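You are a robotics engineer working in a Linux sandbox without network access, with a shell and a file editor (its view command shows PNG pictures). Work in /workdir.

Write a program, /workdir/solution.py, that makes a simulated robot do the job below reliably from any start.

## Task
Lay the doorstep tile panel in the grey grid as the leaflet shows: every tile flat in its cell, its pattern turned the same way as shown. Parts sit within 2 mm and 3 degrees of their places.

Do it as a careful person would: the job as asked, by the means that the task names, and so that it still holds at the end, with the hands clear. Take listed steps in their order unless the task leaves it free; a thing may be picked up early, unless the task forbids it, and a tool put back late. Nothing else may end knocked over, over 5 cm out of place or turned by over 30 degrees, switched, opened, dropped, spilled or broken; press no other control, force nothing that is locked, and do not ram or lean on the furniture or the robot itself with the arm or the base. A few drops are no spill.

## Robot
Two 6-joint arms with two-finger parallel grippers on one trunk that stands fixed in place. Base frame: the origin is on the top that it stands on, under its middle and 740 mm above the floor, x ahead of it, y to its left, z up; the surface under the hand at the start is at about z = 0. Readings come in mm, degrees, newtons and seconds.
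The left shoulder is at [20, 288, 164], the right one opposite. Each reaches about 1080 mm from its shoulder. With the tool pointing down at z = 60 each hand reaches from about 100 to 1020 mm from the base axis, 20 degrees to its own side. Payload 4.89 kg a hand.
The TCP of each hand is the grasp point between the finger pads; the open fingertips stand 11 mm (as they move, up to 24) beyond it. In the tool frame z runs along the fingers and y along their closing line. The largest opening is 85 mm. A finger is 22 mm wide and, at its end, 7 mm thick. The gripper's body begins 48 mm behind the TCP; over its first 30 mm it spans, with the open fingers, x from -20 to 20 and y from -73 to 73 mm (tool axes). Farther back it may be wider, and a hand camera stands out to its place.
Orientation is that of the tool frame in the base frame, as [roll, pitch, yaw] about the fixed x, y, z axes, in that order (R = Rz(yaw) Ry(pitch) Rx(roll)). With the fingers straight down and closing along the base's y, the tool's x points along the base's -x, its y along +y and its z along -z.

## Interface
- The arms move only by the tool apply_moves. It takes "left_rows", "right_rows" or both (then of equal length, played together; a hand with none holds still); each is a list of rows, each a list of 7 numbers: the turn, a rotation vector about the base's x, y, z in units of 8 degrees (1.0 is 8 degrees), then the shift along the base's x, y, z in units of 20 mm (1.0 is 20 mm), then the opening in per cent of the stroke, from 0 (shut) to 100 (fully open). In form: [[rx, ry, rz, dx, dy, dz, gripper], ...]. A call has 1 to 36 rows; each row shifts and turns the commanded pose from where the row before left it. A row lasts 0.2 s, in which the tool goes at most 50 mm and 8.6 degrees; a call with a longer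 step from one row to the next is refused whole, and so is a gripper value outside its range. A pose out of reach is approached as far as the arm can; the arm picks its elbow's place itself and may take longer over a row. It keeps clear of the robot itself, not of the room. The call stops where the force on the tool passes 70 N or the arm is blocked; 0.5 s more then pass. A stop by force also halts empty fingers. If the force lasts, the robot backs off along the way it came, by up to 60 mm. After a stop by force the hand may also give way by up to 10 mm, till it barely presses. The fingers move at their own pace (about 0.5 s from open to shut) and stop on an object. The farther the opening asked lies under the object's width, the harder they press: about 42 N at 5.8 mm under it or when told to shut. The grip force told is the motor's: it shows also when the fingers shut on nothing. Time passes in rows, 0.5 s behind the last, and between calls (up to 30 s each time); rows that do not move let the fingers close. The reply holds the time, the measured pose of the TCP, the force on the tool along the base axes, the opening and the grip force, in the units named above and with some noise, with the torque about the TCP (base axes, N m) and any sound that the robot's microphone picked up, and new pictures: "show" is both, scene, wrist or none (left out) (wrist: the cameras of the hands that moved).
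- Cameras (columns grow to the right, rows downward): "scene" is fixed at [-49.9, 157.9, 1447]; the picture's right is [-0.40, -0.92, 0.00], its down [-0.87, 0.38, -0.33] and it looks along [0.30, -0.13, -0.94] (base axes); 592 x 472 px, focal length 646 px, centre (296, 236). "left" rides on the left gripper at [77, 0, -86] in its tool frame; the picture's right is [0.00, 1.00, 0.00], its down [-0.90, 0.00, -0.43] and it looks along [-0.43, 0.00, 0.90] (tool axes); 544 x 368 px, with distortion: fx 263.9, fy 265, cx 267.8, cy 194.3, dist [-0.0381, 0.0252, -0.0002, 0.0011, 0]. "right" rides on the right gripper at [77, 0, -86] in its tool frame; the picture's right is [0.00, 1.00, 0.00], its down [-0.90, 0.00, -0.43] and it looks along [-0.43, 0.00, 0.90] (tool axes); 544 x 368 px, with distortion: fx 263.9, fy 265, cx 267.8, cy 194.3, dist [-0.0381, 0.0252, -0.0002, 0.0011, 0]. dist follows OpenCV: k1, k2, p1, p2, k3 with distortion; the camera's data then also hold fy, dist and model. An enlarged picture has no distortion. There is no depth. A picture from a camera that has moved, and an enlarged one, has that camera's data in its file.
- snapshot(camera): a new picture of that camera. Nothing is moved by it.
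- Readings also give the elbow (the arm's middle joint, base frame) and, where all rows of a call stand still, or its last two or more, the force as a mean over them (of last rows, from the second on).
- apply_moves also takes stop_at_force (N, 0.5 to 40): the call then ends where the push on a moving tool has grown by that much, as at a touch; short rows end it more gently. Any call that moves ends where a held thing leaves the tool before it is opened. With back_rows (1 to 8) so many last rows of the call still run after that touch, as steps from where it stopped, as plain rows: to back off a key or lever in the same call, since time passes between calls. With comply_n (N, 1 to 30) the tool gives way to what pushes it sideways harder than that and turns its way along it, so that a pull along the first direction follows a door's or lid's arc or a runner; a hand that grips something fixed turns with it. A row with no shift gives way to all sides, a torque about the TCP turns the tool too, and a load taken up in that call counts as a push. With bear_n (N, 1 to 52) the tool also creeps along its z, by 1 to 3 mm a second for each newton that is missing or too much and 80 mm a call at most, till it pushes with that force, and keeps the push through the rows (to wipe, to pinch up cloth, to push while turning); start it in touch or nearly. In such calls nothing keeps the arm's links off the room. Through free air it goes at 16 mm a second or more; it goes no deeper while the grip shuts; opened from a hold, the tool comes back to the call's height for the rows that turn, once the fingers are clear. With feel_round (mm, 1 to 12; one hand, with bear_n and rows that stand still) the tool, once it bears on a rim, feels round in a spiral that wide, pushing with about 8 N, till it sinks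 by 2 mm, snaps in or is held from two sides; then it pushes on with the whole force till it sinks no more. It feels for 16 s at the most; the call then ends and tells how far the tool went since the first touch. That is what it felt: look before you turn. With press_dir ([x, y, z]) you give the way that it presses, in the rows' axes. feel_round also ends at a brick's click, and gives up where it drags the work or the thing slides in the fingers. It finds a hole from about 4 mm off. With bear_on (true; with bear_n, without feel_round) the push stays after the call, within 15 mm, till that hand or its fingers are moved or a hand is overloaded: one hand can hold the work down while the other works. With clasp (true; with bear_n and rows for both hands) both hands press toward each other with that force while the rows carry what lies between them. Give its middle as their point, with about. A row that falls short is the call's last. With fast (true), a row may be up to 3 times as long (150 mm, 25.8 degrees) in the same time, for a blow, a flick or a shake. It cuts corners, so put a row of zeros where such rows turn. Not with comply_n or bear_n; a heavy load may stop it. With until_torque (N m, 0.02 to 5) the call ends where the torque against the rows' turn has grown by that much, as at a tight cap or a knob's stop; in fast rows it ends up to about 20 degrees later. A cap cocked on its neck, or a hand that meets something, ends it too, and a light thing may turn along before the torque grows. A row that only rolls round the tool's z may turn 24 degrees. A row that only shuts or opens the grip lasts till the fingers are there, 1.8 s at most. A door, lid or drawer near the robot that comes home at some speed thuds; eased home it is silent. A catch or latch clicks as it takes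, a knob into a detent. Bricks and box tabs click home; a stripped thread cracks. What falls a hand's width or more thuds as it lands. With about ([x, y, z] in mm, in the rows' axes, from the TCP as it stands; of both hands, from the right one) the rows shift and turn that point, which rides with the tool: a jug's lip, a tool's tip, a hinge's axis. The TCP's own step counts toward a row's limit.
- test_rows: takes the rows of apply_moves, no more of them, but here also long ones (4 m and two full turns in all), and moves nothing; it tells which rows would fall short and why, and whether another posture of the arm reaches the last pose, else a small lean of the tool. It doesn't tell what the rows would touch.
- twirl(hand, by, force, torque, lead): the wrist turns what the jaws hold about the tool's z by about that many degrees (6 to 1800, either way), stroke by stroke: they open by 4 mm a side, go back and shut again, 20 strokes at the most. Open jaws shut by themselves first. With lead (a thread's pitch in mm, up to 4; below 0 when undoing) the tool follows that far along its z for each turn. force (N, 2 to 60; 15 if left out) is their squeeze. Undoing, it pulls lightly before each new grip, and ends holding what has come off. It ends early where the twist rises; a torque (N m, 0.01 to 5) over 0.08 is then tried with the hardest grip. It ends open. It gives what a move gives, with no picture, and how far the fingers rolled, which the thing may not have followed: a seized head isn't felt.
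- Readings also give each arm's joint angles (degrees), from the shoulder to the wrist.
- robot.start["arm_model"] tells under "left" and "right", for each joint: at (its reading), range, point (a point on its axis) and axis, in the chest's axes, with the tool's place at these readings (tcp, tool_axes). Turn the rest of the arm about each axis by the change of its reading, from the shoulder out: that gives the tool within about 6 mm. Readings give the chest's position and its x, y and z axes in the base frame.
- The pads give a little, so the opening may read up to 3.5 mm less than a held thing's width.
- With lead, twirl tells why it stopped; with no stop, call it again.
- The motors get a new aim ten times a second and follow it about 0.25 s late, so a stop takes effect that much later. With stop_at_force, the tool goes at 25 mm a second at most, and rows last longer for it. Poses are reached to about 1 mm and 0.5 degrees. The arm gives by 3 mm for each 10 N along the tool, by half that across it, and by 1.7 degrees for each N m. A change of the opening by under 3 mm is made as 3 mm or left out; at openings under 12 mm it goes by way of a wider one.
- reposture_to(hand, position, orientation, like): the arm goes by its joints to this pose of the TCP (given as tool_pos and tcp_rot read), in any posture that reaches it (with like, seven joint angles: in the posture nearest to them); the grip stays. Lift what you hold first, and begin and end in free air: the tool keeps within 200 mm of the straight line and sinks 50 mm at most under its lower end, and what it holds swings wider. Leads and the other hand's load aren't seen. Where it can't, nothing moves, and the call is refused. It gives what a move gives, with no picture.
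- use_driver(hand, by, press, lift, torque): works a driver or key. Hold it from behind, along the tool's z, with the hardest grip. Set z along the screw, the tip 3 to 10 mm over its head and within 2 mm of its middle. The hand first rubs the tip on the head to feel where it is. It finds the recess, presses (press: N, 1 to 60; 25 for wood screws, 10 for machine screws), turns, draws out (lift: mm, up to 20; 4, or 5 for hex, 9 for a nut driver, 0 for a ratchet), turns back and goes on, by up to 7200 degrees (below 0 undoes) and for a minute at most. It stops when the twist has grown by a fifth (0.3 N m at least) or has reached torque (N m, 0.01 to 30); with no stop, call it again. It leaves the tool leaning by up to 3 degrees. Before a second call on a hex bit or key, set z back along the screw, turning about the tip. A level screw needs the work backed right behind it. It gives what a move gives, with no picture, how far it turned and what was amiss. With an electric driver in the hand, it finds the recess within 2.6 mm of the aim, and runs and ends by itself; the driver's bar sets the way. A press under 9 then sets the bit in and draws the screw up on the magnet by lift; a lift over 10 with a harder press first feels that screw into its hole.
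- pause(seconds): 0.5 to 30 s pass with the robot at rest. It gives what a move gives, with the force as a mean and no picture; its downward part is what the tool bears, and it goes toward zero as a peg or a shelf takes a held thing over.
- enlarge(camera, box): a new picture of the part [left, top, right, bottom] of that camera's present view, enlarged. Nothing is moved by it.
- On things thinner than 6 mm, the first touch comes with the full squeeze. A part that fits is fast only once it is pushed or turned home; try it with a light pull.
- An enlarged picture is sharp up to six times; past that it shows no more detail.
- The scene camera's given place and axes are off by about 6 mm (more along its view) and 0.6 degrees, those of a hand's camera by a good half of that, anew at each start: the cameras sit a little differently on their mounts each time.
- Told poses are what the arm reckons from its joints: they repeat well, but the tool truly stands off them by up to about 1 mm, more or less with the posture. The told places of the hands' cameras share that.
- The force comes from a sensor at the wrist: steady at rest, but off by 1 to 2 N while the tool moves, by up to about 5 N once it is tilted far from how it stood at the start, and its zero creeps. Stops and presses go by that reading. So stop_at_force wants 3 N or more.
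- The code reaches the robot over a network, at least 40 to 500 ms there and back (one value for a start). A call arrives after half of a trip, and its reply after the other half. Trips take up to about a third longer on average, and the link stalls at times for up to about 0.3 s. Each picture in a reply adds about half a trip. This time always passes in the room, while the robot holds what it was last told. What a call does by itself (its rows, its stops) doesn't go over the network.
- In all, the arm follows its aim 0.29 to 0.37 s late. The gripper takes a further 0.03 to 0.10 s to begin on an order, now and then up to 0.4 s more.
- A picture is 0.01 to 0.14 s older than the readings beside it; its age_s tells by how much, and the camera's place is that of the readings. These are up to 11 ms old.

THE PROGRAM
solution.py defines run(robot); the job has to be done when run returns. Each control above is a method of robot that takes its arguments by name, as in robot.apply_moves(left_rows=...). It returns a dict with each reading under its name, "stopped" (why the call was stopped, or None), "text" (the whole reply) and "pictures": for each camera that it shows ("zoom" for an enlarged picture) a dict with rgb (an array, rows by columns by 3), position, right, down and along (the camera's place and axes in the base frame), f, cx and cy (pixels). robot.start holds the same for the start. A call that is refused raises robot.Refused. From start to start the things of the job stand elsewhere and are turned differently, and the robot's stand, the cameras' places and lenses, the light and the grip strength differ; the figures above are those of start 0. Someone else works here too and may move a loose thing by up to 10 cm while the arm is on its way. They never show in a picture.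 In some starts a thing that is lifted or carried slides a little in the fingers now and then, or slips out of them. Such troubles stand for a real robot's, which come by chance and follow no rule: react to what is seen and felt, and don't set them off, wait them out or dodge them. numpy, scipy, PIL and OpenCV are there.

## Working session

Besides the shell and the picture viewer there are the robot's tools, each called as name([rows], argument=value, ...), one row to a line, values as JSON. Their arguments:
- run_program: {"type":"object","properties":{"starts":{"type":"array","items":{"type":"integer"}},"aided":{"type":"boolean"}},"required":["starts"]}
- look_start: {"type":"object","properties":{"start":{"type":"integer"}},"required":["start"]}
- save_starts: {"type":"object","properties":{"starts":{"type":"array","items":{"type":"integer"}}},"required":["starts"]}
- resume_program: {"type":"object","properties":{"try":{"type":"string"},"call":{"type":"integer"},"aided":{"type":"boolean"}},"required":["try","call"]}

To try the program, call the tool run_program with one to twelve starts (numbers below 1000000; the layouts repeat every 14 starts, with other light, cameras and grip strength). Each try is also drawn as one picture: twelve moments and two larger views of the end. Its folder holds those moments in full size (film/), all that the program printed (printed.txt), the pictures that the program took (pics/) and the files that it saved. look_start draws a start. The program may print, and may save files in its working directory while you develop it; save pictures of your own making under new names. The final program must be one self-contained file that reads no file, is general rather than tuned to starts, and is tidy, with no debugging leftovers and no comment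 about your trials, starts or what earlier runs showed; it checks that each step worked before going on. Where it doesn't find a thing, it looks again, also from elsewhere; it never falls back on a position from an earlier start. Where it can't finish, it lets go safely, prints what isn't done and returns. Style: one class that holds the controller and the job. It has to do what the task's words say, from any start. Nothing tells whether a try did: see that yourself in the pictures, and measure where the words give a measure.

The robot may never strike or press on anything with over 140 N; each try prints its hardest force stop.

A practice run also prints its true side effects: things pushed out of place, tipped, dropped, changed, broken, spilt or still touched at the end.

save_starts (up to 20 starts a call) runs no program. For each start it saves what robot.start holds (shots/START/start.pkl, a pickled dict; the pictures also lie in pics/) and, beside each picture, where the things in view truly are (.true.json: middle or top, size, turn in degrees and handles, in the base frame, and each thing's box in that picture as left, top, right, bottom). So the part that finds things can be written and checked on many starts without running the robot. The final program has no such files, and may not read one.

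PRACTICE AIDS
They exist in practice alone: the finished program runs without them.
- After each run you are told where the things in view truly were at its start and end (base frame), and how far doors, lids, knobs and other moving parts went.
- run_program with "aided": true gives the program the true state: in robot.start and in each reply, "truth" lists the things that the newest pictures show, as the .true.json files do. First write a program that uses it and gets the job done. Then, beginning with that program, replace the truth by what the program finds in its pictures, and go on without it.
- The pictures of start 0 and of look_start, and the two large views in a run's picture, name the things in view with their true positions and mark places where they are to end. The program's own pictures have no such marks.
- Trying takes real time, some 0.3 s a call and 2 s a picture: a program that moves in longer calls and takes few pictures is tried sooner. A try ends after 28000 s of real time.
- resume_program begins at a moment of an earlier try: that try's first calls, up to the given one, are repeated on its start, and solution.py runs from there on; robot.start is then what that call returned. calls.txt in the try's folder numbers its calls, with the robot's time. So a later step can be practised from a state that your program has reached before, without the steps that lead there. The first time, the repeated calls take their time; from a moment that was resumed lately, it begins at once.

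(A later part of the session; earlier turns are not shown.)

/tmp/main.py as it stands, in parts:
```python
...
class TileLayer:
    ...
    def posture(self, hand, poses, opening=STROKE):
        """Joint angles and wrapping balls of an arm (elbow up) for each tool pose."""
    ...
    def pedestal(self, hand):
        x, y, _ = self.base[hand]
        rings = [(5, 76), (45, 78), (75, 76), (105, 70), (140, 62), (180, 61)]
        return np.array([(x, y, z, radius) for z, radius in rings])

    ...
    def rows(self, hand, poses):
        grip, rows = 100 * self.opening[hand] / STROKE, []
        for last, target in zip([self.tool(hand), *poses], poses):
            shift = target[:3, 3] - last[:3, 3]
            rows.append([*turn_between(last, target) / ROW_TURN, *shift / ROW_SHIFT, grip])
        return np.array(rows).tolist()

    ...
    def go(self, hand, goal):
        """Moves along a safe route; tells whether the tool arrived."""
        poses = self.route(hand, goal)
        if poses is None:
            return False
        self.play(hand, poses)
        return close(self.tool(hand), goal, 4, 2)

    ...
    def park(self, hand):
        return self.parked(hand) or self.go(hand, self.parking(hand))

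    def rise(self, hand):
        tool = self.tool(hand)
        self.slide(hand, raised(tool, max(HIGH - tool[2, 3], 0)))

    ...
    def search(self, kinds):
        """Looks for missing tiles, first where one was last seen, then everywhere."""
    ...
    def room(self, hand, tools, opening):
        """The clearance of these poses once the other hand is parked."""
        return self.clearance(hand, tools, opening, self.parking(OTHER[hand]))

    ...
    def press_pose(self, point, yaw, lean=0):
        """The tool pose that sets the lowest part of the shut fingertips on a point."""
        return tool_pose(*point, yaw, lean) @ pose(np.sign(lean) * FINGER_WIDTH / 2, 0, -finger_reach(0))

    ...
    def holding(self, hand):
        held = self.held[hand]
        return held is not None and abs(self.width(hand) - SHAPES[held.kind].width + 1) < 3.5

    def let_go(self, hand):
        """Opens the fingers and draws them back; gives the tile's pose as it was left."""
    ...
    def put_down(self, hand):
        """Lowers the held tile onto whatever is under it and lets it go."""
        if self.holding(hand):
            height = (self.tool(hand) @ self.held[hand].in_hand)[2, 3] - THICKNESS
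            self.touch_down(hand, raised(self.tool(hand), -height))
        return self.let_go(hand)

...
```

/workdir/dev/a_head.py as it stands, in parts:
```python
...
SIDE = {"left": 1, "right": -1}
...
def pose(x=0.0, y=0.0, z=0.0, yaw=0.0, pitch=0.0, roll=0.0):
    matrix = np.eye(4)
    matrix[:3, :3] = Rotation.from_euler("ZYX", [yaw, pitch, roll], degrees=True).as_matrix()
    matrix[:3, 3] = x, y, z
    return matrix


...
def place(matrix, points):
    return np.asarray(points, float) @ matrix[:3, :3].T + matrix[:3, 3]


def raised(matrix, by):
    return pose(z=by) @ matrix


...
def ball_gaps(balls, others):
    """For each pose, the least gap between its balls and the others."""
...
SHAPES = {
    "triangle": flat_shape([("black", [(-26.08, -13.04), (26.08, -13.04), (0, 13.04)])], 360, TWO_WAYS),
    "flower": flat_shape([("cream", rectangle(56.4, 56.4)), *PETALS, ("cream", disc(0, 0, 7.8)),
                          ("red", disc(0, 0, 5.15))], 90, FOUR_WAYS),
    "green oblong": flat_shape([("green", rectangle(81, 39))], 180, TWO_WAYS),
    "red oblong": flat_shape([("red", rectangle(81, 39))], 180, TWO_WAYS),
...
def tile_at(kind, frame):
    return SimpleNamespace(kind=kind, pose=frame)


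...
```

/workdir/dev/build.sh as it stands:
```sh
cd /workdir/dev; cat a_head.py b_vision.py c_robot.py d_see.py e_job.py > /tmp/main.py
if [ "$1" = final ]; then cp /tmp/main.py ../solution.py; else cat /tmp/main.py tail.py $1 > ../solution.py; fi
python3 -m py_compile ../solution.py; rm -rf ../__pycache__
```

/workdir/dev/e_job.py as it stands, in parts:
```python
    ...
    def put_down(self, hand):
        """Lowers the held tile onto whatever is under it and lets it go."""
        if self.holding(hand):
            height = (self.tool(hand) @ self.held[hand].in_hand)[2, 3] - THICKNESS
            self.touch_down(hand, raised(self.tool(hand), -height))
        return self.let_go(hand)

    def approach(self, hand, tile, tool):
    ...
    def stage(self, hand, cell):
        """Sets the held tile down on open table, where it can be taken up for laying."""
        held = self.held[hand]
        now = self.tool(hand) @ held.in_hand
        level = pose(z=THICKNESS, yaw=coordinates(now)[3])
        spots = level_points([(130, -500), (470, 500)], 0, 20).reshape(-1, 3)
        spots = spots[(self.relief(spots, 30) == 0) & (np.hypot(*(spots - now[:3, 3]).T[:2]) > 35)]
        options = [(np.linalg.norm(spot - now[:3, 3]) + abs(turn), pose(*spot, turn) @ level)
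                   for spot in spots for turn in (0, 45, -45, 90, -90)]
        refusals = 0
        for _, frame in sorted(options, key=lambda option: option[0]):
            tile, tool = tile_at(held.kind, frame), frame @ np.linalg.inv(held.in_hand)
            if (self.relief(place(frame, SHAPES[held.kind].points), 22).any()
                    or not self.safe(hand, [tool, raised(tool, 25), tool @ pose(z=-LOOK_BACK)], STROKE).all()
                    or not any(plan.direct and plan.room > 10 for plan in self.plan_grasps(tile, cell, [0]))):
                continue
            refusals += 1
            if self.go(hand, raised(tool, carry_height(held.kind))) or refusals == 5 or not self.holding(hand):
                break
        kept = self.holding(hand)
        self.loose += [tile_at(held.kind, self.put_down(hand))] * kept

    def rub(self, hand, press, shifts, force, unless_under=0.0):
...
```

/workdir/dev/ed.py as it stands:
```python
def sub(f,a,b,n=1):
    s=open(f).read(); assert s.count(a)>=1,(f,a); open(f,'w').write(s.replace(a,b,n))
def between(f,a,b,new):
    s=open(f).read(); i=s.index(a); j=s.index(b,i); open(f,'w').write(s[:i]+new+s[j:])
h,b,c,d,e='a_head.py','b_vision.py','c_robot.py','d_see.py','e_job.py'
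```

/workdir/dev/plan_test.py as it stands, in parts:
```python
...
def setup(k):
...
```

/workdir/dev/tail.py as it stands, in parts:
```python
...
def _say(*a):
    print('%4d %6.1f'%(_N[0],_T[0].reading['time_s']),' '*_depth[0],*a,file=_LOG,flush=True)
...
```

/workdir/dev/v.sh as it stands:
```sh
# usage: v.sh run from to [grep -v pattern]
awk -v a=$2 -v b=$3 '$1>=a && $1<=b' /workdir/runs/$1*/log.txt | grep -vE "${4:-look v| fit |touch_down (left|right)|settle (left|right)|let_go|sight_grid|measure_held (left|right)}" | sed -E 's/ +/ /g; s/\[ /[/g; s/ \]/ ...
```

run_program(starts=[44,46,48,52,49,50], aided=true)

```text
start 44: the program crashed; ended at 324 s after 218 calls; force stops 0; side effects: none; picture: runs/016_start44/film.png
truly, at the start (base frame, mm): flower tile middle [201.0, -390.0, 6.0], turned -58.0 degrees; black triangle tile middle [153.0, -41.0, 6.0], turned -76.0 degrees; black triangle tile middle [167.0, 56.0, 6.0], turned -127.0 degrees; black triangle tile middle [422.0, -274.0, 6.0], turned 174.0 degrees; black triangle tile middle [236.0, -293.0, 6.0], turned -94.0 degrees; green oblong tile middle [93.0, -142.0, 6.0], turned 26.0 degrees; red oblong tile middle [509.0, -446.0, 6.0], turned -171.0 degrees; green oblong tile middle [255.0, 354.0, 6.0], turned -158.0 degrees; blue fan tile middle [467.0, -87.0, 6.0], turned 64.0 degrees; blue fan tile middle [581.0, 185.0, 6.0], turned 165.0 degrees; blue fan tile middle [31.0, -231.0, 6.0], turned -58.0 degrees; blue fan tile middle [480.0, -165.0, 6.0], turned 52.0 degrees; sawtooth border tile middle [329.0, -500.0, 6.0], turned 84.0 degrees; sawtooth border tile middle [243.0, 186.0, 6.0], turned -121.0 degrees; leaflet middle [636.0, -84.0, 133.0], turned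 -90.0 degrees
truly, at the end (base frame, mm): flower tile middle [201.0, -390.0, 6.0], turned -58.0 degrees; black triangle tile middle [297.0, -133.0, 12.0], turned -180.0 degrees; black triangle tile middle [343.0, -87.0, 12.0], turned -1.0 degrees; black triangle tile middle [343.0, -132.0, 12.0], turned -90.0 degrees; black triangle tile middle [323.0, -310.0, 6.0], turned -94.0 degrees; red oblong tile middle [326.0, 78.0, 6.0], turned 14.0 degrees; green oblong tile middle [93.0, -142.0, 6.0], turned 26.0 degrees; red oblong tile middle [509.0, -446.0, 6.0], turned -171.0 degrees; green oblong tile middle [255.0, 354.0, 6.0], turned -158.0 degrees; blue fan tile middle [467.0, -87.0, 6.0], turned 64.0 degrees; blue fan tile middle [581.0, 185.0, 6.0], turned 165.0 degrees; blue fan tile middle [31.0, -231.0, 6.0], turned -58.0 degrees; blue fan tile middle [480.0, -165.0, 6.0], turned 52.0 degrees; sawtooth border tile middle [329.0, -500.0, 6.0], turned 84.0 degrees; sawtooth border tile middle [243.0, 186.0, 6.0], turned -121.0 degrees; leaflet middle [636.0, -84.0, 133.0], turned -90.0 degrees
Traceback (most recent call last):
  File "solution.py", line 1611, in run
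    try: _main(t)
         ~~~~~^^^
  File "solution.py", line 1616, in _main
    t.run();_say('TRUTH',[(x['name'][:7],x['centre'],x['yaw']) for x in t.robot.last.get('truth') or []])
    ~~~~~^^
  File "solution.py", line 1546, in run
    stage()
    ~~~~~^^
  File "solution.py", line 1528, in work
    if not self.lay(kind, cell):
           ~~~~~~~~^^^^^^^^^^^^
  File "solution.py", line 1578, in g
    try: r=f(self,*a,**k)
           ~^^^^^^^^^^^^^
  File "solution.py", line 1494, in lay
    self.stage(hand, cell)
    ~~~~~~~~~~^^^^^^^^^^^^
  File "solution.py", line 1578, in g
    try: r=f(self,*a,**k)
           ~^^^^^^^^^^^^^
  File "solution.py", line 1316, in stage
    self.loose += [tile_at(held.kind, self.put_down(hand))] * kept
                  ~~~~~~~~~~~~~~~~~~~~~~~~~~~~~~~~~~~~~~~~~~^~~~~~
TypeError: can't multiply sequence by non-int of type 'numpy.bool'

start 46: the program crashed; ended at 301 s after 203 calls; force stops 0; side effects: none; picture: runs/016_start46/film.png
truly, at the start (base frame, mm): flower tile middle [267.0, -330.0, 6.0], turned -89.0 degrees; black triangle tile middle [249.0, 52.0, 6.0], turned 63.0 degrees; black triangle tile middle [109.0, 61.0, 6.0], turned -9.0 degrees; black triangle tile middle [320.0, -505.0, 6.0], turned 50.0 degrees; black triangle tile middle [463.0, -191.0, 6.0], turned -57.0 degrees; red oblong tile middle [453.0, 116.0, 6.0], turned 103.0 degrees; green oblong tile middle [163.0, -53.0, 6.0], turned 121.0 degrees; red oblong tile middle [139.0, -199.0, 6.0], turned -82.0 degrees; green oblong tile middle [295.0, 137.0, 6.0], turned -12.0 degrees; blue fan tile middle [225.0, 336.0, 6.0], turned 124.0 degrees; blue fan tile middle [373.0, 244.0, 6.0], turned -21.0 degrees; blue fan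 tile middle [473.0, -504.0, 6.0], turned -36.0 degrees; blue fan tile middle [470.0, 11.0, 6.0], turned -32.0 degrees; sawtooth border tile middle [234.0, -568.0, 6.0], turned -86.0 degrees; sawtooth border tile middle [172.0, 224.0, 6.0], turned -111.0 degrees; leaflet middle [626.0, -42.0, 133.0], turned -95.0 degrees
truly, at the end (base frame, mm): flower tile middle [267.0, -330.0, 6.0], turned -89.0 degrees; black triangle tile middle [297.0, -133.0, 12.0], turned -180.0 degrees; black triangle tile middle [160.0, 33.0, 6.0], turned -9.0 degrees; black triangle tile middle [343.0, -87.0, 12.0], turned 0.0 degrees; black triangle tile middle [343.0, -133.0, 12.0], turned -90.0 degrees; red oblong tile middle [453.0, 116.0, 6.0], turned 103.0 degrees; green oblong tile middle [163.0, -53.0, 6.0], turned 121.0 degrees; red oblong tile middle [139.0, -199.0, 6.0], turned -82.0 degrees; green oblong tile middle [295.0, 137.0, 6.0], turned -12.0 degrees; blue fan tile middle [225.0, 336.0, 6.0], turned 124.0 degrees; blue fan tile middle [373.0, 244.0, 6.0], turned -21.0 degrees; blue fan tile middle [473.0, -504.0, 6.0], turned -36.0 degrees; blue fan tile middle [470.0, 11.0, 6.0], turned -32.0 degrees; sawtooth border tile middle [234.0, -568.0, 6.0], turned -86.0 degrees; sawtooth border tile middle [172.0, 224.0, 6.0], turned -111.0 degrees
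Traceback (most recent call last):
  File "solution.py", line 1611, in run
    try: _main(t)
         ~~~~~^^^
  File "solution.py", line 1616, in _main
    t.run();_say('TRUTH',[(x['name'][:7],x['centre'],x['yaw']) for x in t.robot.last.get('truth') or []])
    ~~~~~^^
  File "solution.py", line 1546, in run
    stage()
    ~~~~~^^
  File "solution.py", line 1528, in work
    if not self.lay(kind, cell):
           ~~~~~~~~^^^^^^^^^^^^
  File "solution.py", line 1578, in g
    try: r=f(self,*a,**k)
           ~^^^^^^^^^^^^^
  File "solution.py", line 1494, in lay
    self.stage(hand, cell)
    ~~~~~~~~~~^^^^^^^^^^^^
  File "solution.py", line 1578, in g
    try: r=f(self,*a,**k)
           ~^^^^^^^^^^^^^
  File "solution.py", line 1316, in stage
    self.loose += [tile_at(held.kind, self.put_down(hand))] * kept
                  ~~~~~~~~~~~~~~~~~~~~~~~~~~~~~~~~~~~~~~~~~~^~~~~~
TypeError: can't multiply sequence by non-int of type 'numpy.bool'

start 48: the program crashed; ended at 294 s after 201 calls; force stops 0; side effects: none; picture: runs/016_start48/film.png
truly, at the start (base frame, mm): flower tile middle [232.0, -285.0, 6.0], turned 13.0 degrees; black triangle tile middle [503.0, -10.0, 6.0], turned 129.0 degrees; black triangle tile middle [355.0, 56.0, 6.0], turned -68.0 degrees; black triangle tile middle [159.0, -219.0, 6.0], turned 10.0 degrees; black triangle tile middle [407.0, -384.0, 6.0], turned -47.0 degrees; red oblong tile middle [346.0, 323.0, 6.0], turned -111.0 degrees; green oblong tile middle [314.0, -474.0, 6.0], turned -12.0 degrees; red oblong tile middle [512.0, -405.0, 6.0], turned -136.0 degrees; green oblong tile middle [114.0, -108.0, 6.0], turned -158.0 degrees; blue fan tile middle [128.0, 229.0, 6.0], turned 96.0 degrees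; blue fan tile middle [484.0, 155.0, 6.0], turned 93.0 degrees; blue fan tile middle [475.0, -151.0, 6.0], turned 122.0 degrees; sawtooth border tile middle [174.0, -531.0, 6.0], turned 17.0 degrees; sawtooth border tile middle [356.0, 179.0, 6.0], turned 167.0 degrees; leaflet middle [648.0, -116.0, 133.0], turned -88.0 degrees
truly, at the end (base frame, mm): flower tile middle [232.0, -285.0, 6.0], turned 13.0 degrees; black triangle tile middle [343.0, -88.0, 12.0], turned 0.0 degrees; black triangle tile middle [298.0, -133.0, 12.0], turned 180.0 degrees; black triangle tile middle [183.0, -190.0, 6.0], turned 10.0 degrees; black triangle tile middle [343.0, -133.0, 12.0], turned -90.0 degrees; red oblong tile middle [346.0, 323.0, 6.0], turned -111.0 degrees; green oblong tile middle [314.0, -474.0, 6.0], turned -12.0 degrees; red oblong tile middle [512.0, -405.0, 6.0], turned -136.0 degrees; green oblong tile middle [114.0, -108.0, 6.0], turned -158.0 degrees; blue fan tile middle [128.0, 229.0, 6.0], turned 96.0 degrees; blue fan tile middle [484.0, 155.0, 6.0], turned 93.0 degrees; blue fan tile middle [168.0, -373.0, 6.0], turned 24.0 degrees; blue fan tile middle [475.0, -151.0, 6.0], turned 122.0 degrees; sawtooth border tile middle [174.0, -531.0, 6.0], turned 17.0 degrees; sawtooth border tile middle [356.0, 179.0, 6.0], turned 167.0 degrees
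Traceback (most recent call last):
  File "solution.py", line 1611, in run
    try: _main(t)
         ~~~~~^^^
  File "solution.py", line 1616, in _main
    t.run();_say('TRUTH',[(x['name'][:7],x['centre'],x['yaw']) for x in t.robot.last.get('truth') or []])
    ~~~~~^^
  File "solution.py", line 1546, in run
    stage()
    ~~~~~^^
  File "solution.py", line 1528, in work
    if not self.lay(kind, cell):
           ~~~~~~~~^^^^^^^^^^^^
  File "solution.py", line 1578, in g
    try: r=f(self,*a,**k)
           ~^^^^^^^^^^^^^
  File "solution.py", line 1494, in lay
    self.stage(hand, cell)
    ~~~~~~~~~~^^^^^^^^^^^^
  File "solution.py", line 1578, in g
    try: r=f(self,*a,**k)
           ~^^^^^^^^^^^^^
  File "solution.py", line 1316, in stage
    self.loose += [tile_at(held.kind, self.put_down(hand))] * kept
                  ~~~~~~~~~~~~~~~~~~~~~~~~~~~~~~~~~~~~~~~~~~^~~~~~
TypeError: can't multiply sequence by non-int of type 'numpy.bool'

start 52: the program crashed; ended at 376 s after 235 calls; force stops 0; side effects: none; picture: runs/016_start52/film.png
truly, at the start (base frame, mm): flower tile middle [84.0, -182.0, 6.0], turned -128.0 degrees; black triangle tile middle [230.0, -179.0, 6.0], turned 10.0 degrees; black triangle tile middle [244.0, 201.0, 6.0], turned 56.0 degrees; black triangle tile middle [320.0, -404.0, 6.0], turned -9.0 degrees; black triangle tile middle [368.0, -205.0, 6.0], turned -23.0 degrees; red oblong tile middle [220.0, 401.0, 6.0], turned -19.0 degrees; green oblong tile middle [105.0, -76.0, 6.0], turned -47.0 degrees; red oblong tile middle [425.0, -288.0, 6.0], turned -53.0 degrees; green oblong tile middle [428.0, 209.0, 6.0], turned -141.0 degrees; blue fan tile middle [477.0, -17.0, 6.0], turned -138.0 degrees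; blue fan tile middle [451.0, 325.0, 6.0], turned 3.0 degrees; blue fan tile middle [542.0, -253.0, 6.0], turned -16.0 degrees; blue fan tile middle [328.0, 326.0, 6.0], turned -108.0 degrees; sawtooth border tile middle [409.0, -470.0, 6.0], turned 82.0 degrees; sawtooth border tile middle [191.0, 320.0, 6.0], turned 102.0 degrees; leaflet middle [640.0, 36.0, 133.0], turned -92.0 degrees
truly, at the end (base frame, mm): flower tile middle [150.0, 21.0, 6.0], turned -128.0 degrees; black triangle tile middle [297.0, -33.0, 12.0], turned -180.0 degrees; black triangle tile middle [298.0, 13.0, 12.0], turned 90.0 degrees; black triangle tile middle [343.0, 13.0, 12.0], turned 0.0 degrees; black triangle tile middle [343.0, -32.0, 12.0], turned -90.0 degrees; red oblong tile middle [220.0, 401.0, 6.0], turned -19.0 degrees; green oblong tile middle [105.0, -76.0, 6.0], turned -47.0 degrees; red oblong tile middle [425.0, -288.0, 6.0], turned -53.0 degrees; green oblong tile middle [428.0, 209.0, 6.0], turned -141.0 degrees; blue fan tile middle [477.0, -17.0, 6.0], turned -138.0 degrees; blue fan tile middle [451.0, 325.0, 6.0], turned 3.0 degrees; blue fan tile middle [542.0, -253.0, 6.0], turned -16.0 degrees; blue fan tile middle [328.0, 326.0, 6.0], turned -108.0 degrees; sawtooth border tile middle [409.0, -470.0, 6.0], turned 82.0 degrees; sawtooth border tile middle [191.0, 320.0, 6.0], turned 102.0 degrees
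Traceback (most recent call last):
  File "solution.py", line 1611, in run
    try: _main(t)
         ~~~~~^^^
  File "solution.py", line 1616, in _main
    t.run();_say('TRUTH',[(x['name'][:7],x['centre'],x['yaw']) for x in t.robot.last.get('truth') or []])
    ~~~~~^^
  File "solution.py", line 1546, in run
    stage()
    ~~~~~^^
  File "solution.py", line 1528, in work
    if not self.lay(kind, cell):
           ~~~~~~~~^^^^^^^^^^^^
  File "solution.py", line 1578, in g
    try: r=f(self,*a,**k)
           ~^^^^^^^^^^^^^
  File "solution.py", line 1494, in lay
    self.stage(hand, cell)
    ~~~~~~~~~~^^^^^^^^^^^^
  File "solution.py", line 1578, in g
    try: r=f(self,*a,**k)
           ~^^^^^^^^^^^^^
  File "solution.py", line 1316, in stage
    self.loose += [tile_at(held.kind, self.put_down(hand))] * kept
                  ~~~~~~~~~~~~~~~~~~~~~~~~~~~~~~~~~~~~~~~~~~^~~~~~
TypeError: can't multiply sequence by non-int of type 'numpy.bool'

start 49: the program crashed; ended at 431 s after 322 calls; force stops 0; side effects: none; picture: runs/016_start49/film.png
truly, at the start (base frame, mm): black triangle tile middle [155.0, 251.0, 6.0], turned 138.0 degrees; black triangle tile middle [420.0, -321.0, 6.0], turned -60.0 degrees; black triangle tile middle [140.0, 71.0, 6.0], turned -87.0 degrees; red oblong tile middle [465.0, 190.0, 6.0], turned 79.0 degrees; green oblong tile middle [540.0, -170.0, 6.0], turned -2.0 degrees; red oblong tile middle [127.0, -26.0, 6.0], turned 28.0 degrees; green oblong tile middle [288.0, 301.0, 6.0], turned 66.0 degrees; blue fan tile middle [489.0, 102.0, 6.0], turned 172.0 degrees; blue fan tile middle [246.0, 390.0, 6.0], turned -63.0 degrees; blue fan tile middle [475.0, 14.0, 6.0], turned 41.0 degrees; blue fan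 tile middle [502.0, 339.0, 6.0], turned -94.0 degrees; sawtooth border tile middle [232.0, -303.0, 6.0], turned -175.0 degrees; sawtooth border tile middle [408.0, 324.0, 6.0], turned 147.0 degrees; leaflet middle [636.0, 87.0, 133.0], turned -89.0 degrees
truly, at the end (base frame, mm): flower tile middle [307.0, -96.0, 6.0], turned 35.0 degrees; black triangle tile middle [339.0, 489.0, 6.0], turned -175.0 degrees; red oblong tile middle [465.0, 190.0, 6.0], turned 79.0 degrees; green oblong tile middle [540.0, -170.0, 6.0], turned -2.0 degrees; green oblong tile middle [288.0, 301.0, 6.0], turned 66.0 degrees; blue fan tile middle [489.0, 102.0, 6.0], turned 172.0 degrees; blue fan tile middle [246.0, 390.0, 6.0], turned -63.0 degrees; blue fan tile middle [475.0, 14.0, 6.0], turned 41.0 degrees; blue fan tile middle [502.0, 339.0, 6.0], turned -94.0 degrees; sawtooth border tile middle [232.0, -303.0, 6.0], turned -175.0 degrees; sawtooth border tile middle [408.0, 324.0, 6.0], turned 147.0 degrees
Traceback (most recent call last):
  File "solution.py", line 1611, in run
    try: _main(t)
         ~~~~~^^^
  File "solution.py", line 1616, in _main
    t.run();_say('TRUTH',[(x['name'][:7],x['centre'],x['yaw']) for x in t.robot.last.get('truth') or []])
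    ~~~~~^^
  File "solution.py", line 1546, in run
    stage()
    ~~~~~^^
  File "solution.py", line 1528, in work
    if not self.lay(kind, cell):
           ~~~~~~~~^^^^^^^^^^^^
  File "solution.py", line 1578, in g
    try: r=f(self,*a,**k)
           ~^^^^^^^^^^^^^
  File "solution.py", line 1494, in lay
    self.stage(hand, cell)
    ~~~~~~~~~~^^^^^^^^^^^^
  File "solution.py", line 1578, in g
    try: r=f(self,*a,**k)
           ~^^^^^^^^^^^^^
  File "solution.py", line 1316, in stage
    self.loose += [tile_at(held.kind, self.put_down(hand))] * kept
                  ~~~~~~~~~~~~~~~~~~~~~~~~~~~~~~~~~~~~~~~~~~^~~~~~
TypeError: can't multiply sequence by non-int of type 'numpy.bool'

start 50: the program crashed; ended at 270 s after 182 calls; force stops 0; side effects: none; picture: runs/016_start50/film.png
truly, at the start (base frame, mm): flower tile middle [444.0, -179.0, 6.0], turned 149.0 degrees; black triangle tile middle [167.0, 228.0, 6.0], turned 88.0 degrees; black triangle tile middle [468.0, 88.0, 6.0], turned 92.0 degrees; black triangle tile middle [193.0, 4.0, 6.0], turned 90.0 degrees; red oblong tile middle [117.0, 93.0, 6.0], turned 158.0 degrees; green oblong tile middle [233.0, -145.0, 6.0], turned -150.0 degrees; red oblong tile middle [273.0, -263.0, 6.0], turned 41.0 degrees; green oblong tile middle [330.0, 257.0, 6.0], turned 115.0 degrees; blue fan tile middle [474.0, 466.0, 6.0], turned -69.0 degrees; blue fan tile middle [172.0, 173.0, 6.0], turned -4.0 degrees; blue fan tile middle [466.0, -71.0, 6.0], turned 12.0 degrees; blue fan tile middle [444.0, 258.0, 6.0], turned -20.0 degrees; sawtooth border tile middle [354.0, -394.0, 6.0], turned 92.0 degrees; sawtooth border tile middle [255.0, 304.0, 6.0], turned 1.0 degrees;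 leaflet middle [637.0, 55.0, 133.0], turned -85.0 degrees
truly, at the end (base frame, mm): flower tile middle [444.0, -179.0, 6.0], turned 149.0 degrees; black triangle tile middle [377.0, 311.0, 6.0], turned 87.0 degrees; black triangle tile middle [71.0, 296.0, 6.0], turned 22.0 degrees; black triangle tile middle [343.0, 17.0, 12.0], turned -90.0 degrees; black triangle tile middle [298.0, 17.0, 12.0], turned -180.0 degrees; red oblong tile middle [117.0, 93.0, 6.0], turned 158.0 degrees; green oblong tile middle [233.0, -145.0, 6.0], turned -150.0 degrees; red oblong tile middle [273.0, -263.0, 6.0], turned 41.0 degrees; blue fan tile middle [474.0, 466.0, 6.0], turned -69.0 degrees; blue fan tile middle [172.0, 173.0, 6.0], turned -4.0 degrees; blue fan tile middle [466.0, -71.0, 6.0], turned 12.0 degrees; sawtooth border tile middle [354.0, -394.0, 6.0], turned 92.0 degrees; sawtooth border tile middle [255.0, 304.0, 6.0], turned 1.0 degrees; leaflet middle [637.0, 55.0, 133.0], turned -85.0 degrees
Traceback (most recent call last):
  File "solution.py", line 1611, in run
    try: _main(t)
         ~~~~~^^^
  File "solution.py", line 1616, in _main
    t.run();_say('TRUTH',[(x['name'][:7],x['centre'],x['yaw']) for x in t.robot.last.get('truth') or []])
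    ~~~~~^^
  File "solution.py", line 1546, in run
    stage()
    ~~~~~^^
  File "solution.py", line 1528, in work
    if not self.lay(kind, cell):
           ~~~~~~~~^^^^^^^^^^^^
  File "solution.py", line 1578, in g
    try: r=f(self,*a,**k)
           ~^^^^^^^^^^^^^
  File "solution.py", line 1494, in lay
    self.stage(hand, cell)
    ~~~~~~~~~~^^^^^^^^^^^^
  File "solution.py", line 1578, in g
    try: r=f(self,*a,**k)
           ~^^^^^^^^^^^^^
  File "solution.py", line 1316, in stage
    self.loose += [tile_at(held.kind, self.put_down(hand))] * kept
                  ~~~~~~~~~~~~~~~~~~~~~~~~~~~~~~~~~~~~~~~~~~^~~~~~
TypeError: can't multiply sequence by non-int of type 'numpy.bool'
```

```bash
cd /workdir/dev; cat > /tmp/e1.py <<'E'
exec(open('ed.py').read())
sub(e,'''        kept = self.holding(hand)
        self.loose += [tile_at(held.kind, self.put_down(hand))] * kept
''','''        if self.holding(hand):
            self.loose.append(tile_at(held.kind, self.put_down(hand)))
        else:
            self.let_go(hand)
''')
E
python3 /tmp/e1.py && sh build.sh; python3 s.py 016_start44 016_start46 016_start48 016_start52 016_start49 016_start50; grep -h "= press_home\|= rub" /workdir/runs/016*/log.txt | awk '{print $4,$5}' | tr '\n' ';'; echo;  W=190 sh v.sh 016_start49 130 330 | grep -v "= touch_down\|= settle\|= measure" | head -90
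```

```text
016_start44 
016_start46 
016_start48 
016_start52 tri@180:pr^
016_start49 tri@94:pr^ tri@164:p0vvpr
016_start50 
rub 17.53;press_home True;rub 17.40;press_home True;rub 17.57;press_home True;rub 17.94;press_home True;rub 18.25;press_home True;rub 18.14;press_home True;rub 17.95;press_home True;rub 18.31;press_home True;rub 18.07;press_home True;rub 17.23;press_home True;rub 17.33;press_home True;rub 17.38;press_home True;rub None;rub 11.36;rub 11.61;rub 11.48;rub 17.64;press_home True;rub 18.01;press_home True;rub 18.33;press_home True;rub 18.36;press_home True;rub 18.33;press_home True;rub 17.65;press_home True;
 131 186.7 examine right {triangle [432.4 -324.3 12 -105 0 0.]}
 132 186.7 = examine {triangle [432 -325 12 -106 0 0.]} [432 -324.4 87.3 74.9 0.2 0.] 
 142 205.3 = pick {hand=right way=[right, 180, 0] tool=[432 -325 22.3 73.9 0 0.] room=69 direct=True effort=524.9} [431.1 -324.7 54.9 73.8 -0.1 -0.4] 
 142 205.3 insert right [-31.2 -31.2 7 135 0 0.]
 154 223.3 = insert True [350.4 58.5 37.5 45.2 -0.1 -0.3] 
 156 226.9 bed_in right triangle [-31.2 -31.2 7 135 0 0.]
 158 226.9 press_home right triangle [351.3 57.3 18.1 -135.6 0 -0.2] [351.3 57.3 18.1 -135.6 0 -0.2] 1.5 False
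 158 226.9 rub right [349.8 58.8 42.2 45 0 0.] [0 0 0.] 6 18.2
 164 236.9 = rub 17.3 [349.3 58.8 106.8 45.2 -0.1 -0.3] 
 164 236.9 = press_home True [349.3 58.8 106.8 45.2 -0.1 -0.3] 
 164 236.9 = bed_in True [349.3 58.8 106.8 45.2 -0.1 -0.3] 
 164 236.9 = lay True 
 164 236.9 lay triangle [31.2 -31.2 7 -135 0 0.]
 164 236.9 pick {triangle [140.8 250.3 12 93.6 0 0.]} [31.2 -31.2 7 -135 0 0.] {hand=left way=[left, 180, 30] tool=[141 246.9 24.8 -86.3 30 0.] room=53.4 direct=False effort=4226.1}
 169 246 examine left {triangle [140.8 250.3 12 93.6 0 0.]}
 170 246 = examine None [141.9 214.7 80.3 -86.3 30.2 -0.] 
 170 246 = pick None [141.9 214.7 80.3 -86.3 30.2 -0.] 
 170 246 survey left [140.8 250.3 12.] 240 [triangle] 0
 173 248.6 = survey None [142.3 201.3 134.9 -89.9 20 -0.2] 
 173 248.6 survey left [140.8 250.3 12.] 300 [triangle] 0.2
 176 257.3 examine left {triangle [181 165 12 88 0 0.]}
 177 257.3 = examine {triangle [180.9 166.4 12 82.8 0 0.]} [140.9 248.8 201.8 149.7 4.8 0.1] 
 177 257.3 = survey None [140.9 248.8 201.8 149.7 4.8 0.1] 
 177 257.3 pick {triangle [180.9 166.4 12 82.8 0 0.]} [31.2 -31.2 7 -135 0 0.] {hand=left way=[left, 0, 0] tool=[180.9 166.4 22.3 82.8 0 0.] room=18.8 direct=True effort=726.7}
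 180 261.7 examine left {triangle [180.9 166.4 12 82.8 0 0.]}
 181 261.7 = examine {triangle [181.1 166.8 12 82.6 0 0.]} [181.1 166.7 87.9 83 0 0.4] 
 186 270.9 = pick {hand=left way=[left, 0, 0] tool=[181.1 166.8 22.3 82.6 0 0.] room=18.6 direct=True effort=471.3} [181 167.6 55.3 82.5 0 0.4] 
 186 270.9 insert left [31.2 -31.2 7 -135 0 0.]
 195 283.8 = insert True [351.6 120.6 37.9 -45.6 -0.2 0.2] 
 197 287.4 bed_in left triangle [31.2 -31.2 7 -135 0 0.]
 199 287.4 press_home left triangle [350.6 120.9 18.1 -44.8 0.1 -0.1] [350.6 120.9 18.1 -44.8 0.1 -0.1] 1.5 False
 199 287.4 rub left [349.1 119.4 42.2 -45 0 0.] [0 0 0.] 6 18.4
 205 297.2 = rub 17.3 [349.8 119.7 106.4 -44.6 0.2 -0.4] 
 205 297.2 = press_home True [349.8 119.7 106.4 -44.6 0.2 -0.4] 
 205 297.2 = bed_in True [349.8 119.7 106.4 -44.6 0.2 -0.4] 
 205 297.2 = lay True 
 205 297.2 lay triangle [31.2 31.2 7 -45 0 0.]
 205 297.2 drag {triangle [121.8 507.6 12 139.5 0 0.]} [31.2 31.2 7 -45 0 0.]
 208 303.9 TEST left hand would fall short: row 1, 2 (row 1: the arm would meet the robot's body; short by 8 mm and 0 degrees; another posture of the arm reaches the last pose)
 211 305.7 TEST left hand would fall short: row 2 (row 2: the arm would meet the robot's body; short by 20 mm and 0 degrees; another posture of the arm reaches the last pose)
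 214 307.4 TEST left hand would fall short: row 1, 2 (row 1: the arm would meet the robot's body; short by 6 mm and 0 degrees; another posture of the arm reaches the last pose)
 217 309 TEST left hand would fall short: row 1, 2 (row 1: the arm would meet the robot's body; short by 9 mm and 0 degrees; another posture of the arm reaches the last pose)
 217 309 = drag None 
 217 309 drag {triangle [121.8 507.6 12 139.5 0 0.]} [31.2 31.2 7 -45 0 0.]
 220 312.9 TEST left hand would fall short: row 1, 2 (row 1: the arm would meet the robot's body; short by 9 mm and 0 degrees; another posture of the arm reaches the last pose)
 223 314.8 TEST left hand would fall short: row 2 (row 2: the arm would meet the robot's body; short by 25 mm and 0 degrees; another posture of the arm reaches the last pose)
 226 316.4 TEST left hand would fall short: row 1, 2 (row 1: the arm would meet the robot's body; short by 6 mm and 0 degrees; another posture of the arm reaches the last pose)
 229 318.1 TEST left hand would fall short: row 1, 2 (row 1: the arm would meet the robot's body; short by 9 mm and 0 degrees; another posture of the arm reaches the last pose)
 229 318.1 = drag None 
 229 318.1 drag {triangle [121.8 507.6 12 139.5 0 0.]} [31.2 31.2 7 -45 0 0.]
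 232 321.7 TEST left hand would fall short: row 1, 2 (row 1: the arm would meet the robot's body; short by 9 mm and 0 degrees; no clear posture reaches the last pose from here; it does with 
 235 323.5 TEST left hand would fall short: row 2 (row 2: the arm would meet the robot's body; short by 25 mm and 0 degrees; another posture of the arm reaches the last pose)
 238 325.1 TEST left hand would fall short: row 1, 2 (row 1: the arm would meet the robot's body; short by 6 mm and 0 degrees; another posture of the arm reaches the last pose)
 241 326.8 TEST left hand would fall short: row 1 (row 1: the arm would meet the robot's body; short by 9 mm and 0 degrees; another posture of the arm reaches the last pose)
 241 326.8 = drag None 
 241 326.8 drag {triangle [121.8 507.6 12 139.5 0 0.]} [31.2 31.2 7 -45 0 0.]
 244 330.3 TEST left hand would fall short: row 1, 2 (row 1: the arm would meet the robot's body; short by 10 mm and 0 degrees; another posture of the arm reaches the last pose)
 247 332.1 examine left {triangle [121.8 507.6 12 139.5 0 0.]}
 248 332.1 = examine {triangle [123.8 507.8 12 139.9 0 0.]} [171.3 557.5 72.2 44.9 54.9 0.] 
 248 332.1 rub left [134.1 520.4 34.8 45 55 -0.] [23.1 -6.2 0.] 9
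 254 339.7 = rub None [134.8 520.2 46.8 44.8 55.4 -0.2] 
 254 339.7 examine left {triangle [147 501.6 12 139.9 0 0.]}
 255 339.7 = examine None [134.8 520.2 46.8 44.8 55.4 -0.2] 
 255 339.7 = drag None 
 255 339.7 survey left [147 501.6 12.] 240 [triangle] 0
 258 342.9 examine left {triangle [125 507 12 144 0 0.]}
 259 342.9 = examine {triangle [124.2 507.1 12 140.1 0 0.]} [189.3 526.1 135 29.9 19.9 0.2] 
 259 342.9 examine left {triangle [225.5 404.5 23 67.5 0 0.]}
 263 346.5 = examine None [164.8 570 139.8 29.9 19.9 0.2] 
 263 346.5 = survey None [164.8 570 139.8 29.9 19.9 0.2] 
 263 346.5 drag {triangle [124.2 507.1 12 140.1 0 0.]} [31.2 31.2 7 -45 0 0.]
 266 351.6 TEST left hand would fall short: row 1, 2 (row 1: the arm would meet the robot's body; short by 3 mm and 0 degrees; another posture of the arm reaches the last pose)
 269 353.3 TEST left hand would fall short: row 1, 2 (row 1: the arm would meet the robot's body; short by 8 mm and 0 degrees; another posture of the arm reaches the last pose)
 272 355.1 examine left {triangle [124.2 507.1 12 140.1 0 0.]}
 273 355.1 = examine {triangle [123.8 507.6 12 139.7 0 0.]} [174.7 558 72.1 45 55.2 0.1] 
 273 355.1 rub left [136.5 520 34.8 45 55 -0.] [23.1 -6.2 0.] 9
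 280 369.3 = rub 11.3 [185.8 540 78.6 45.1 55.1 -0.2] 
 280 369.3 examine left {triangle [147 501.4 12 139.7 0 0.]}
 281 369.3 = examine {triangle [146.5 501.9 12 139.8 0 0.]} [185.8 540 78.6 45.1 55.1 -0.2] 
 281 369.3 = drag None 
 281 369.3 drag {triangle [146.5 501.9 12 139.8 0 0.]} [31.2 31.2 7 -45 0 0.]
 284 373.4 examine left {triangle [146.5 501.9 12 139.8 0 0.]}
 285 373.4 = examine {triangle [147.2 501.4 12 140.1 0 0.]} [182.8 515.4 94 15 29.9 0.2] 
 285 373.4 rub left [151.8 505.9 38.4 15 30 -0.] [23.1 6.2 0.] 9
 292 387.2 = rub 11.6 [197 518.3 94.5 15.5 30.3 0.2] 
 292 387.2 examine left {triangle [170.4 507.6 12 140.1 0 0.]}
 293 387.2 = examine {triangle [169.8 507.9 12 140.3 0 0.]} [197 518.3 94.5 15.5 30.3 0.2] 
 293 387.2 = drag None 
 293 387.2 drag {triangle [169.8 507.9 12 140.3 0 0.]} [31.2 31.2 7 -45 0 0.]
 296 389.7 examine left {triangle [169.8 507.9 12 140.3 0 0.]}
```

```bash
cd /workdir/dev; cat > /tmp/p1.py <<'E'
exec(open('/workdir/dev/plan_test.py').read().split("if __name__")[0])
t=setup(7);print(t.base)
tile=tile_at('triangle',pose(123.8,507.6,12,139.7));mid=place(tile.pose,SHAPES['triangle'].corners.mean(0))
for lean in (0,15,30,45,55,65,-15,-30,-45,-55):
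    print(lean,[ (yaw,int(r)) for yaw in range(0,360,15) for p in [t.press_pose(mid,yaw,lean)] for r in [t.room('left',[p,raised(p,25),p@pose(z=-65)],30).min()] if r>-25])
def parts(hand,p):
    arm=t.posture(hand,p,30);end=np.concatenate([arm.wrist,arm.hand],1)
    return dict(ped=ball_gaps(end,t.pedestal(hand))[0]-21,sh=ball_gaps(end,arm.shoulder)[0]-16,up=ball_gaps(end,arm.upper)[0]-42,fore=ball_gaps(arm.hand,arm.forearm)[0]-24,tab=(end[...,2]-end[...,3])[:,10:].min()-14,j=arm.joints[0])
for yaw,lean in((0,15),(0,30),(15,30),(30,30),(15,45),(30,45),(45,55),(60,55)):
    print(yaw,lean,{k:np.round(v).tolist() for k,v in parts('left',t.press_pose(mid,yaw,lean)).items()})
E
python3 /tmp/p1.py; sed -n '/^ 205 /,/^ 217 /p' /workdir/runs/016_start49/calls.txt | cut -c1-250 | head -5; grep -n "" /workdir/runs/016_start49/calls.txt | sed -n 205,218p | cut -c1-260
```

```text
{'left': array([ 60.07, 419.98, 164.1 ]), 'right': array([  59.73, -420.02,  164.1 ])}
0 []
15 []
30 [(15, -11), (30, -10), (45, -17)]
45 [(0, -11), (15, -8), (30, -3), (45, 1), (60, 2), (75, -2), (90, -16), (345, -15)]
55 [(0, -10), (15, -5), (30, 0), (45, 4), (60, 4), (75, 0), (90, -4), (105, -13), (330, -24), (345, -13)]
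65 [(0, -8), (15, -8), (30, -8), (45, -8), (60, -8), (75, -8), (90, -8), (105, -8), (120, -12), (330, -19), (345, -12)]
-15 []
-30 [(195, -11), (210, -7), (225, -5), (240, -7), (255, -17)]
-45 [(165, -15), (180, -11), (195, -8), (210, -3), (225, 1), (240, 2), (255, -2), (270, -7)]
-55 [(150, -24), (165, -14), (180, -14), (195, -14), (210, -14), (225, -14), (240, -14), (255, -14)]
0 15 {'ped': -32.0, 'sh': -38.0, 'up': -50.0, 'fore': 65.0, 'tab': 27.0, 'j': [-96.0, -78.0, 166.0, 90.0, 105.0, -97.0]}
0 30 {'ped': -14.0, 'sh': 5.0, 'up': -26.0, 'fore': 31.0, 'tab': 25.0, 'j': [-65.0, -35.0, 163.0, 114.0, 117.0, -62.0]}
15 30 {'ped': -10.0, 'sh': 1.0, 'up': -10.0, 'fore': 36.0, 'tab': 25.0, 'j': [-70.0, -31.0, 161.0, 111.0, 114.0, -52.0]}
30 30 {'ped': -9.0, 'sh': -9.0, 'up': 1.0, 'fore': 44.0, 'tab': 25.0, 'j': [-77.0, -29.0, 159.0, 108.0, 111.0, -43.0]}
15 45 {'ped': -7.0, 'sh': 28.0, 'up': 33.0, 'fore': 30.0, 'tab': 20.0, 'j': [-59.0, -9.0, 153.0, 108.0, 119.0, -34.0]}
30 45 {'ped': -2.0, 'sh': 25.0, 'up': 43.0, 'fore': 44.0, 'tab': 20.0, 'j': [-67.0, -8.0, 151.0, 105.0, 115.0, -28.0]}
45 55 {'ped': 5.0, 'sh': 47.0, 'up': 51.0, 'fore': 60.0, 'tab': 13.0, 'j': [-73.0, 4.0, 145.0, 97.0, 112.0, -17.0]}
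60 55 {'ped': 6.0, 'sh': 40.0, 'up': 39.0, 'fore': 63.0, 'tab': 13.0, 'j': [-82.0, 4.0, 145.0, 96.0, 108.0, -13.0]}
205:205 297.2 s apply_moves
206:206 299.6 s test_rows
207:207 303.9 s apply_moves
208:208 303.9 s test_rows
209:209 304.0 s test_rows
210:210 305.7 s apply_moves
211:211 305.8 s test_rows
212:212 305.8 s test_rows
213:213 307.4 s apply_moves
214:214 307.4 s test_rows
215:215 307.5 s test_rows
216:216 309.0 s apply_moves
217:217 309.1 s test_rows
218:218 311.6 s test_rows
```

```bash
cd /workdir/dev; cat build.sh; W=230 sh v.sh 016_start49 247 256 "look v| fit " ; cat > x4.py <<'E'
import re
def _main(t):
    for h in SIDE: t.rise(h)
    for h in SIDE: t.park(h)
    h='left';base=t.base[h][:2]
    for az,r in ((54,112),(-20,112),(0,105)):
      mid=np.r_[base+r*pose(yaw=az)[:2,0],12]
      for lean in (30,45,55,60):
        for dy in (-20,0,20):
            p=t.press_pose(mid,az+dy,lean);t.opening[h]=0.
            if not t.go(h,p@pose(z=-65)): _say('no go',az,lean,dy);continue
            out=[]
            for o in (0,30):
              t.opening[h]=o
              for up in (25,10,4,-3):
                q=raised(p,up)
                s=t.robot.r.test_rows(left_rows=t.rows(h,[q]))['text'];m=re.search(r'short by (\d+)',s)
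                out.append((int(m.group(1)) if m else 0,int(t.room(h,q,o)[0].clip(-99))))
            _say(az,r,lean,dy,out)
E
sh build.sh x4.py
```

```text
cd /workdir/dev; cat a_head.py b_vision.py c_robot.py d_see.py e_job.py > /tmp/main.py
if [ "$1" = final ]; then cp /tmp/main.py ../solution.py; else cat /tmp/main.py tail.py $1 > ../solution.py; fi
python3 -m py_compile ../solution.py; rm -rf ../__pycache__
 247 332.1 examine left {triangle [121.8 507.6 12 139.5 0 0.]}
 248 332.1 = examine {triangle [123.8 507.8 12 139.9 0 0.]} [171.3 557.5 72.2 44.9 54.9 0.] 
 248 332.1 rub left [134.1 520.4 34.8 45 55 -0.] [23.1 -6.2 0.] 9
 251 335.3 touch_down left [134.1 520.4 34.8 45 55 -0.] 3
 252 337 = touch_down None [134.7 520.1 44.9 45 54.9 0.] 
 254 339.7 = rub None [134.8 520.2 46.8 44.8 55.4 -0.2] 
 254 339.7 examine left {triangle [147 501.6 12 139.9 0 0.]}
 255 339.7 = examine None [134.8 520.2 46.8 44.8 55.4 -0.2] 
 255 339.7 = drag None 
 255 339.7 survey left [147 501.6 12.] 240 [triangle] 0
```

run_program(starts=[49], aided=true)

```text
start 49: the program ran to its end; ended at 55 s after 186 calls; force stops 0; side effects: none; picture: runs/017_start49/film.png
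truly, at the start (base frame, mm): black triangle tile middle [155.0, 251.0, 6.0], turned 138.0 degrees; black triangle tile middle [420.0, -321.0, 6.0], turned -60.0 degrees; black triangle tile middle [140.0, 71.0, 6.0], turned -87.0 degrees; red oblong tile middle [465.0, 190.0, 6.0], turned 79.0 degrees; green oblong tile middle [540.0, -170.0, 6.0], turned -2.0 degrees; red oblong tile middle [127.0, -26.0, 6.0], turned 28.0 degrees; green oblong tile middle [288.0, 301.0, 6.0], turned 66.0 degrees; blue fan tile middle [489.0, 102.0, 6.0], turned 172.0 degrees; blue fan tile middle [246.0, 390.0, 6.0], turned -63.0 degrees; blue fan tile middle [475.0, 14.0, 6.0], turned 41.0 degrees; blue fan tile middle [502.0, 339.0, 6.0], turned -94.0 degrees; sawtooth border tile middle [232.0, -303.0, 6.0], turned -175.0 degrees; sawtooth border tile middle [408.0, 324.0, 6.0], turned 147.0 degrees; leaflet middle [636.0, 87.0, 133.0], turned -89.0 degrees
truly, at the end (base frame, mm): flower tile middle [307.0, -96.0, 6.0], turned 35.0 degrees; black triangle tile middle [155.0, 251.0, 6.0], turned 138.0 degrees; black triangle tile middle [420.0, -321.0, 6.0], turned -60.0 degrees; black triangle tile middle [140.0, 71.0, 6.0], turned -87.0 degrees; red oblong tile middle [465.0, 190.0, 6.0], turned 79.0 degrees; green oblong tile middle [540.0, -170.0, 6.0], turned -2.0 degrees; green oblong tile middle [288.0, 301.0, 6.0], turned 66.0 degrees; blue fan tile middle [489.0, 102.0, 6.0], turned 172.0 degrees; blue fan tile middle [246.0, 390.0, 6.0], turned -63.0 degrees; blue fan tile middle [475.0, 14.0, 6.0], turned 41.0 degrees; blue fan tile middle [502.0, 339.0, 6.0], turned -94.0 degrees; sawtooth border tile middle [232.0, -303.0, 6.0], turned -175.0 degrees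; sawtooth border tile middle [408.0, 324.0, 6.0], turned 147.0 degrees
```

```bash
cd /workdir/dev; grep -v "GO FAIL" /workdir/runs/017_start49/log.txt | cut -c13-200; sh build.sh
```

```text
 54 112 30 -20 [(14, -11), (17, -11), (18, -11), (20, -11), (14, -11), (17, -11), (18, -11), (20, -11)]
 54 112 30 0 [(14, -20), (19, -23), (21, -23), (21, -23), (14, -20), (19, -23), (21, -23), (21, -23)]
 54 112 30 20 [(20, -36), (27, -39), (32, -39), (37, -38), (20, -36), (27, -39), (32, -39), (37, -38)]
 54 112 45 -20 [(6, 0), (7, 0), (8, 0), (0, 2), (6, -2), (7, -2), (8, -2), (0, -1)]
 54 112 45 0 [(7, 1), (9, 1), (9, 2), (0, 3), (7, 3), (9, 3), (9, 4), (0, 5)]
 54 112 45 20 [(8, 0), (8, 0), (9, 0), (0, 2), (8, -2), (8, -2), (9, -2), (0, -1)]
 54 112 55 -20 [(3, 2), (4, 2), (4, 3), (0, 4), (3, 0), (4, 0), (4, 0), (0, 1)]
 54 112 55 0 [(3, 4), (4, 4), (4, 4), (0, 5), (3, 6), (4, 6), (4, 6), (0, 7)]
 54 112 55 20 [(5, 2), (5, 2), (5, 3), (0, 4), (5, 0), (5, 0), (5, 0), (0, 1)]
 54 112 60 -20 [(0, 3), (0, 4), (0, 4), (0, 0), (0, 0), (0, 0), (0, 1), (0, 0)]
 54 112 60 0 [(0, 5), (0, 5), (0, 6), (0, 0), (0, 7), (0, 7), (0, 8), (0, 0)]
 54 112 60 20 [(0, 3), (0, 4), (0, 4), (0, 0), (0, 0), (0, 0), (0, 1), (0, 0)]
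 -20 112 30 -20 [(13, -11), (16, -11), (18, -11), (20, -11), (13, -11), (16, -11), (18, -11), (20, -11)]
 -20 112 30 0 [(15, -20), (19, -23), (20, -23), (21, -23), (15, -20), (19, -23), (20, -23), (21, -23)]
 -20 112 30 20 [(20, -36), (29, -39), (32, -39), (37, -38), (20, -36), (29, -39), (32, -39), (37, -38)]
 no go -20 45 -20
 no go -20 45 0
 no go -20 45 20
 no go -20 55 -20
 no go -20 55 0
 no go -20 55 20
 no go -20 60 -20
 no go -20 60 0
 no go -20 60 20
 0 105 30 -20 [(24, -18), (31, -18), (33, -18), (37, -18), (24, -18), (31, -18), (33, -18), (37, -18)]
 0 105 30 0 [(24, -27), (31, -30), (33, -30), (37, -30), (24, -27), (31, -30), (33, -30), (37, -30)]
 0 105 30 20 [(27, -41), (35, -45), (40, -45), (43, -44), (27, -41), (35, -45), (40, -45), (43, -44)]
 no go 0 45 -20
 no go 0 45 0
 no go 0 45 20
 no go 0 55 -20
 no go 0 55 0
 no go 0 55 20
 no go 0 60 -20
 no go 0 60 0
 no go 0 60 20
```

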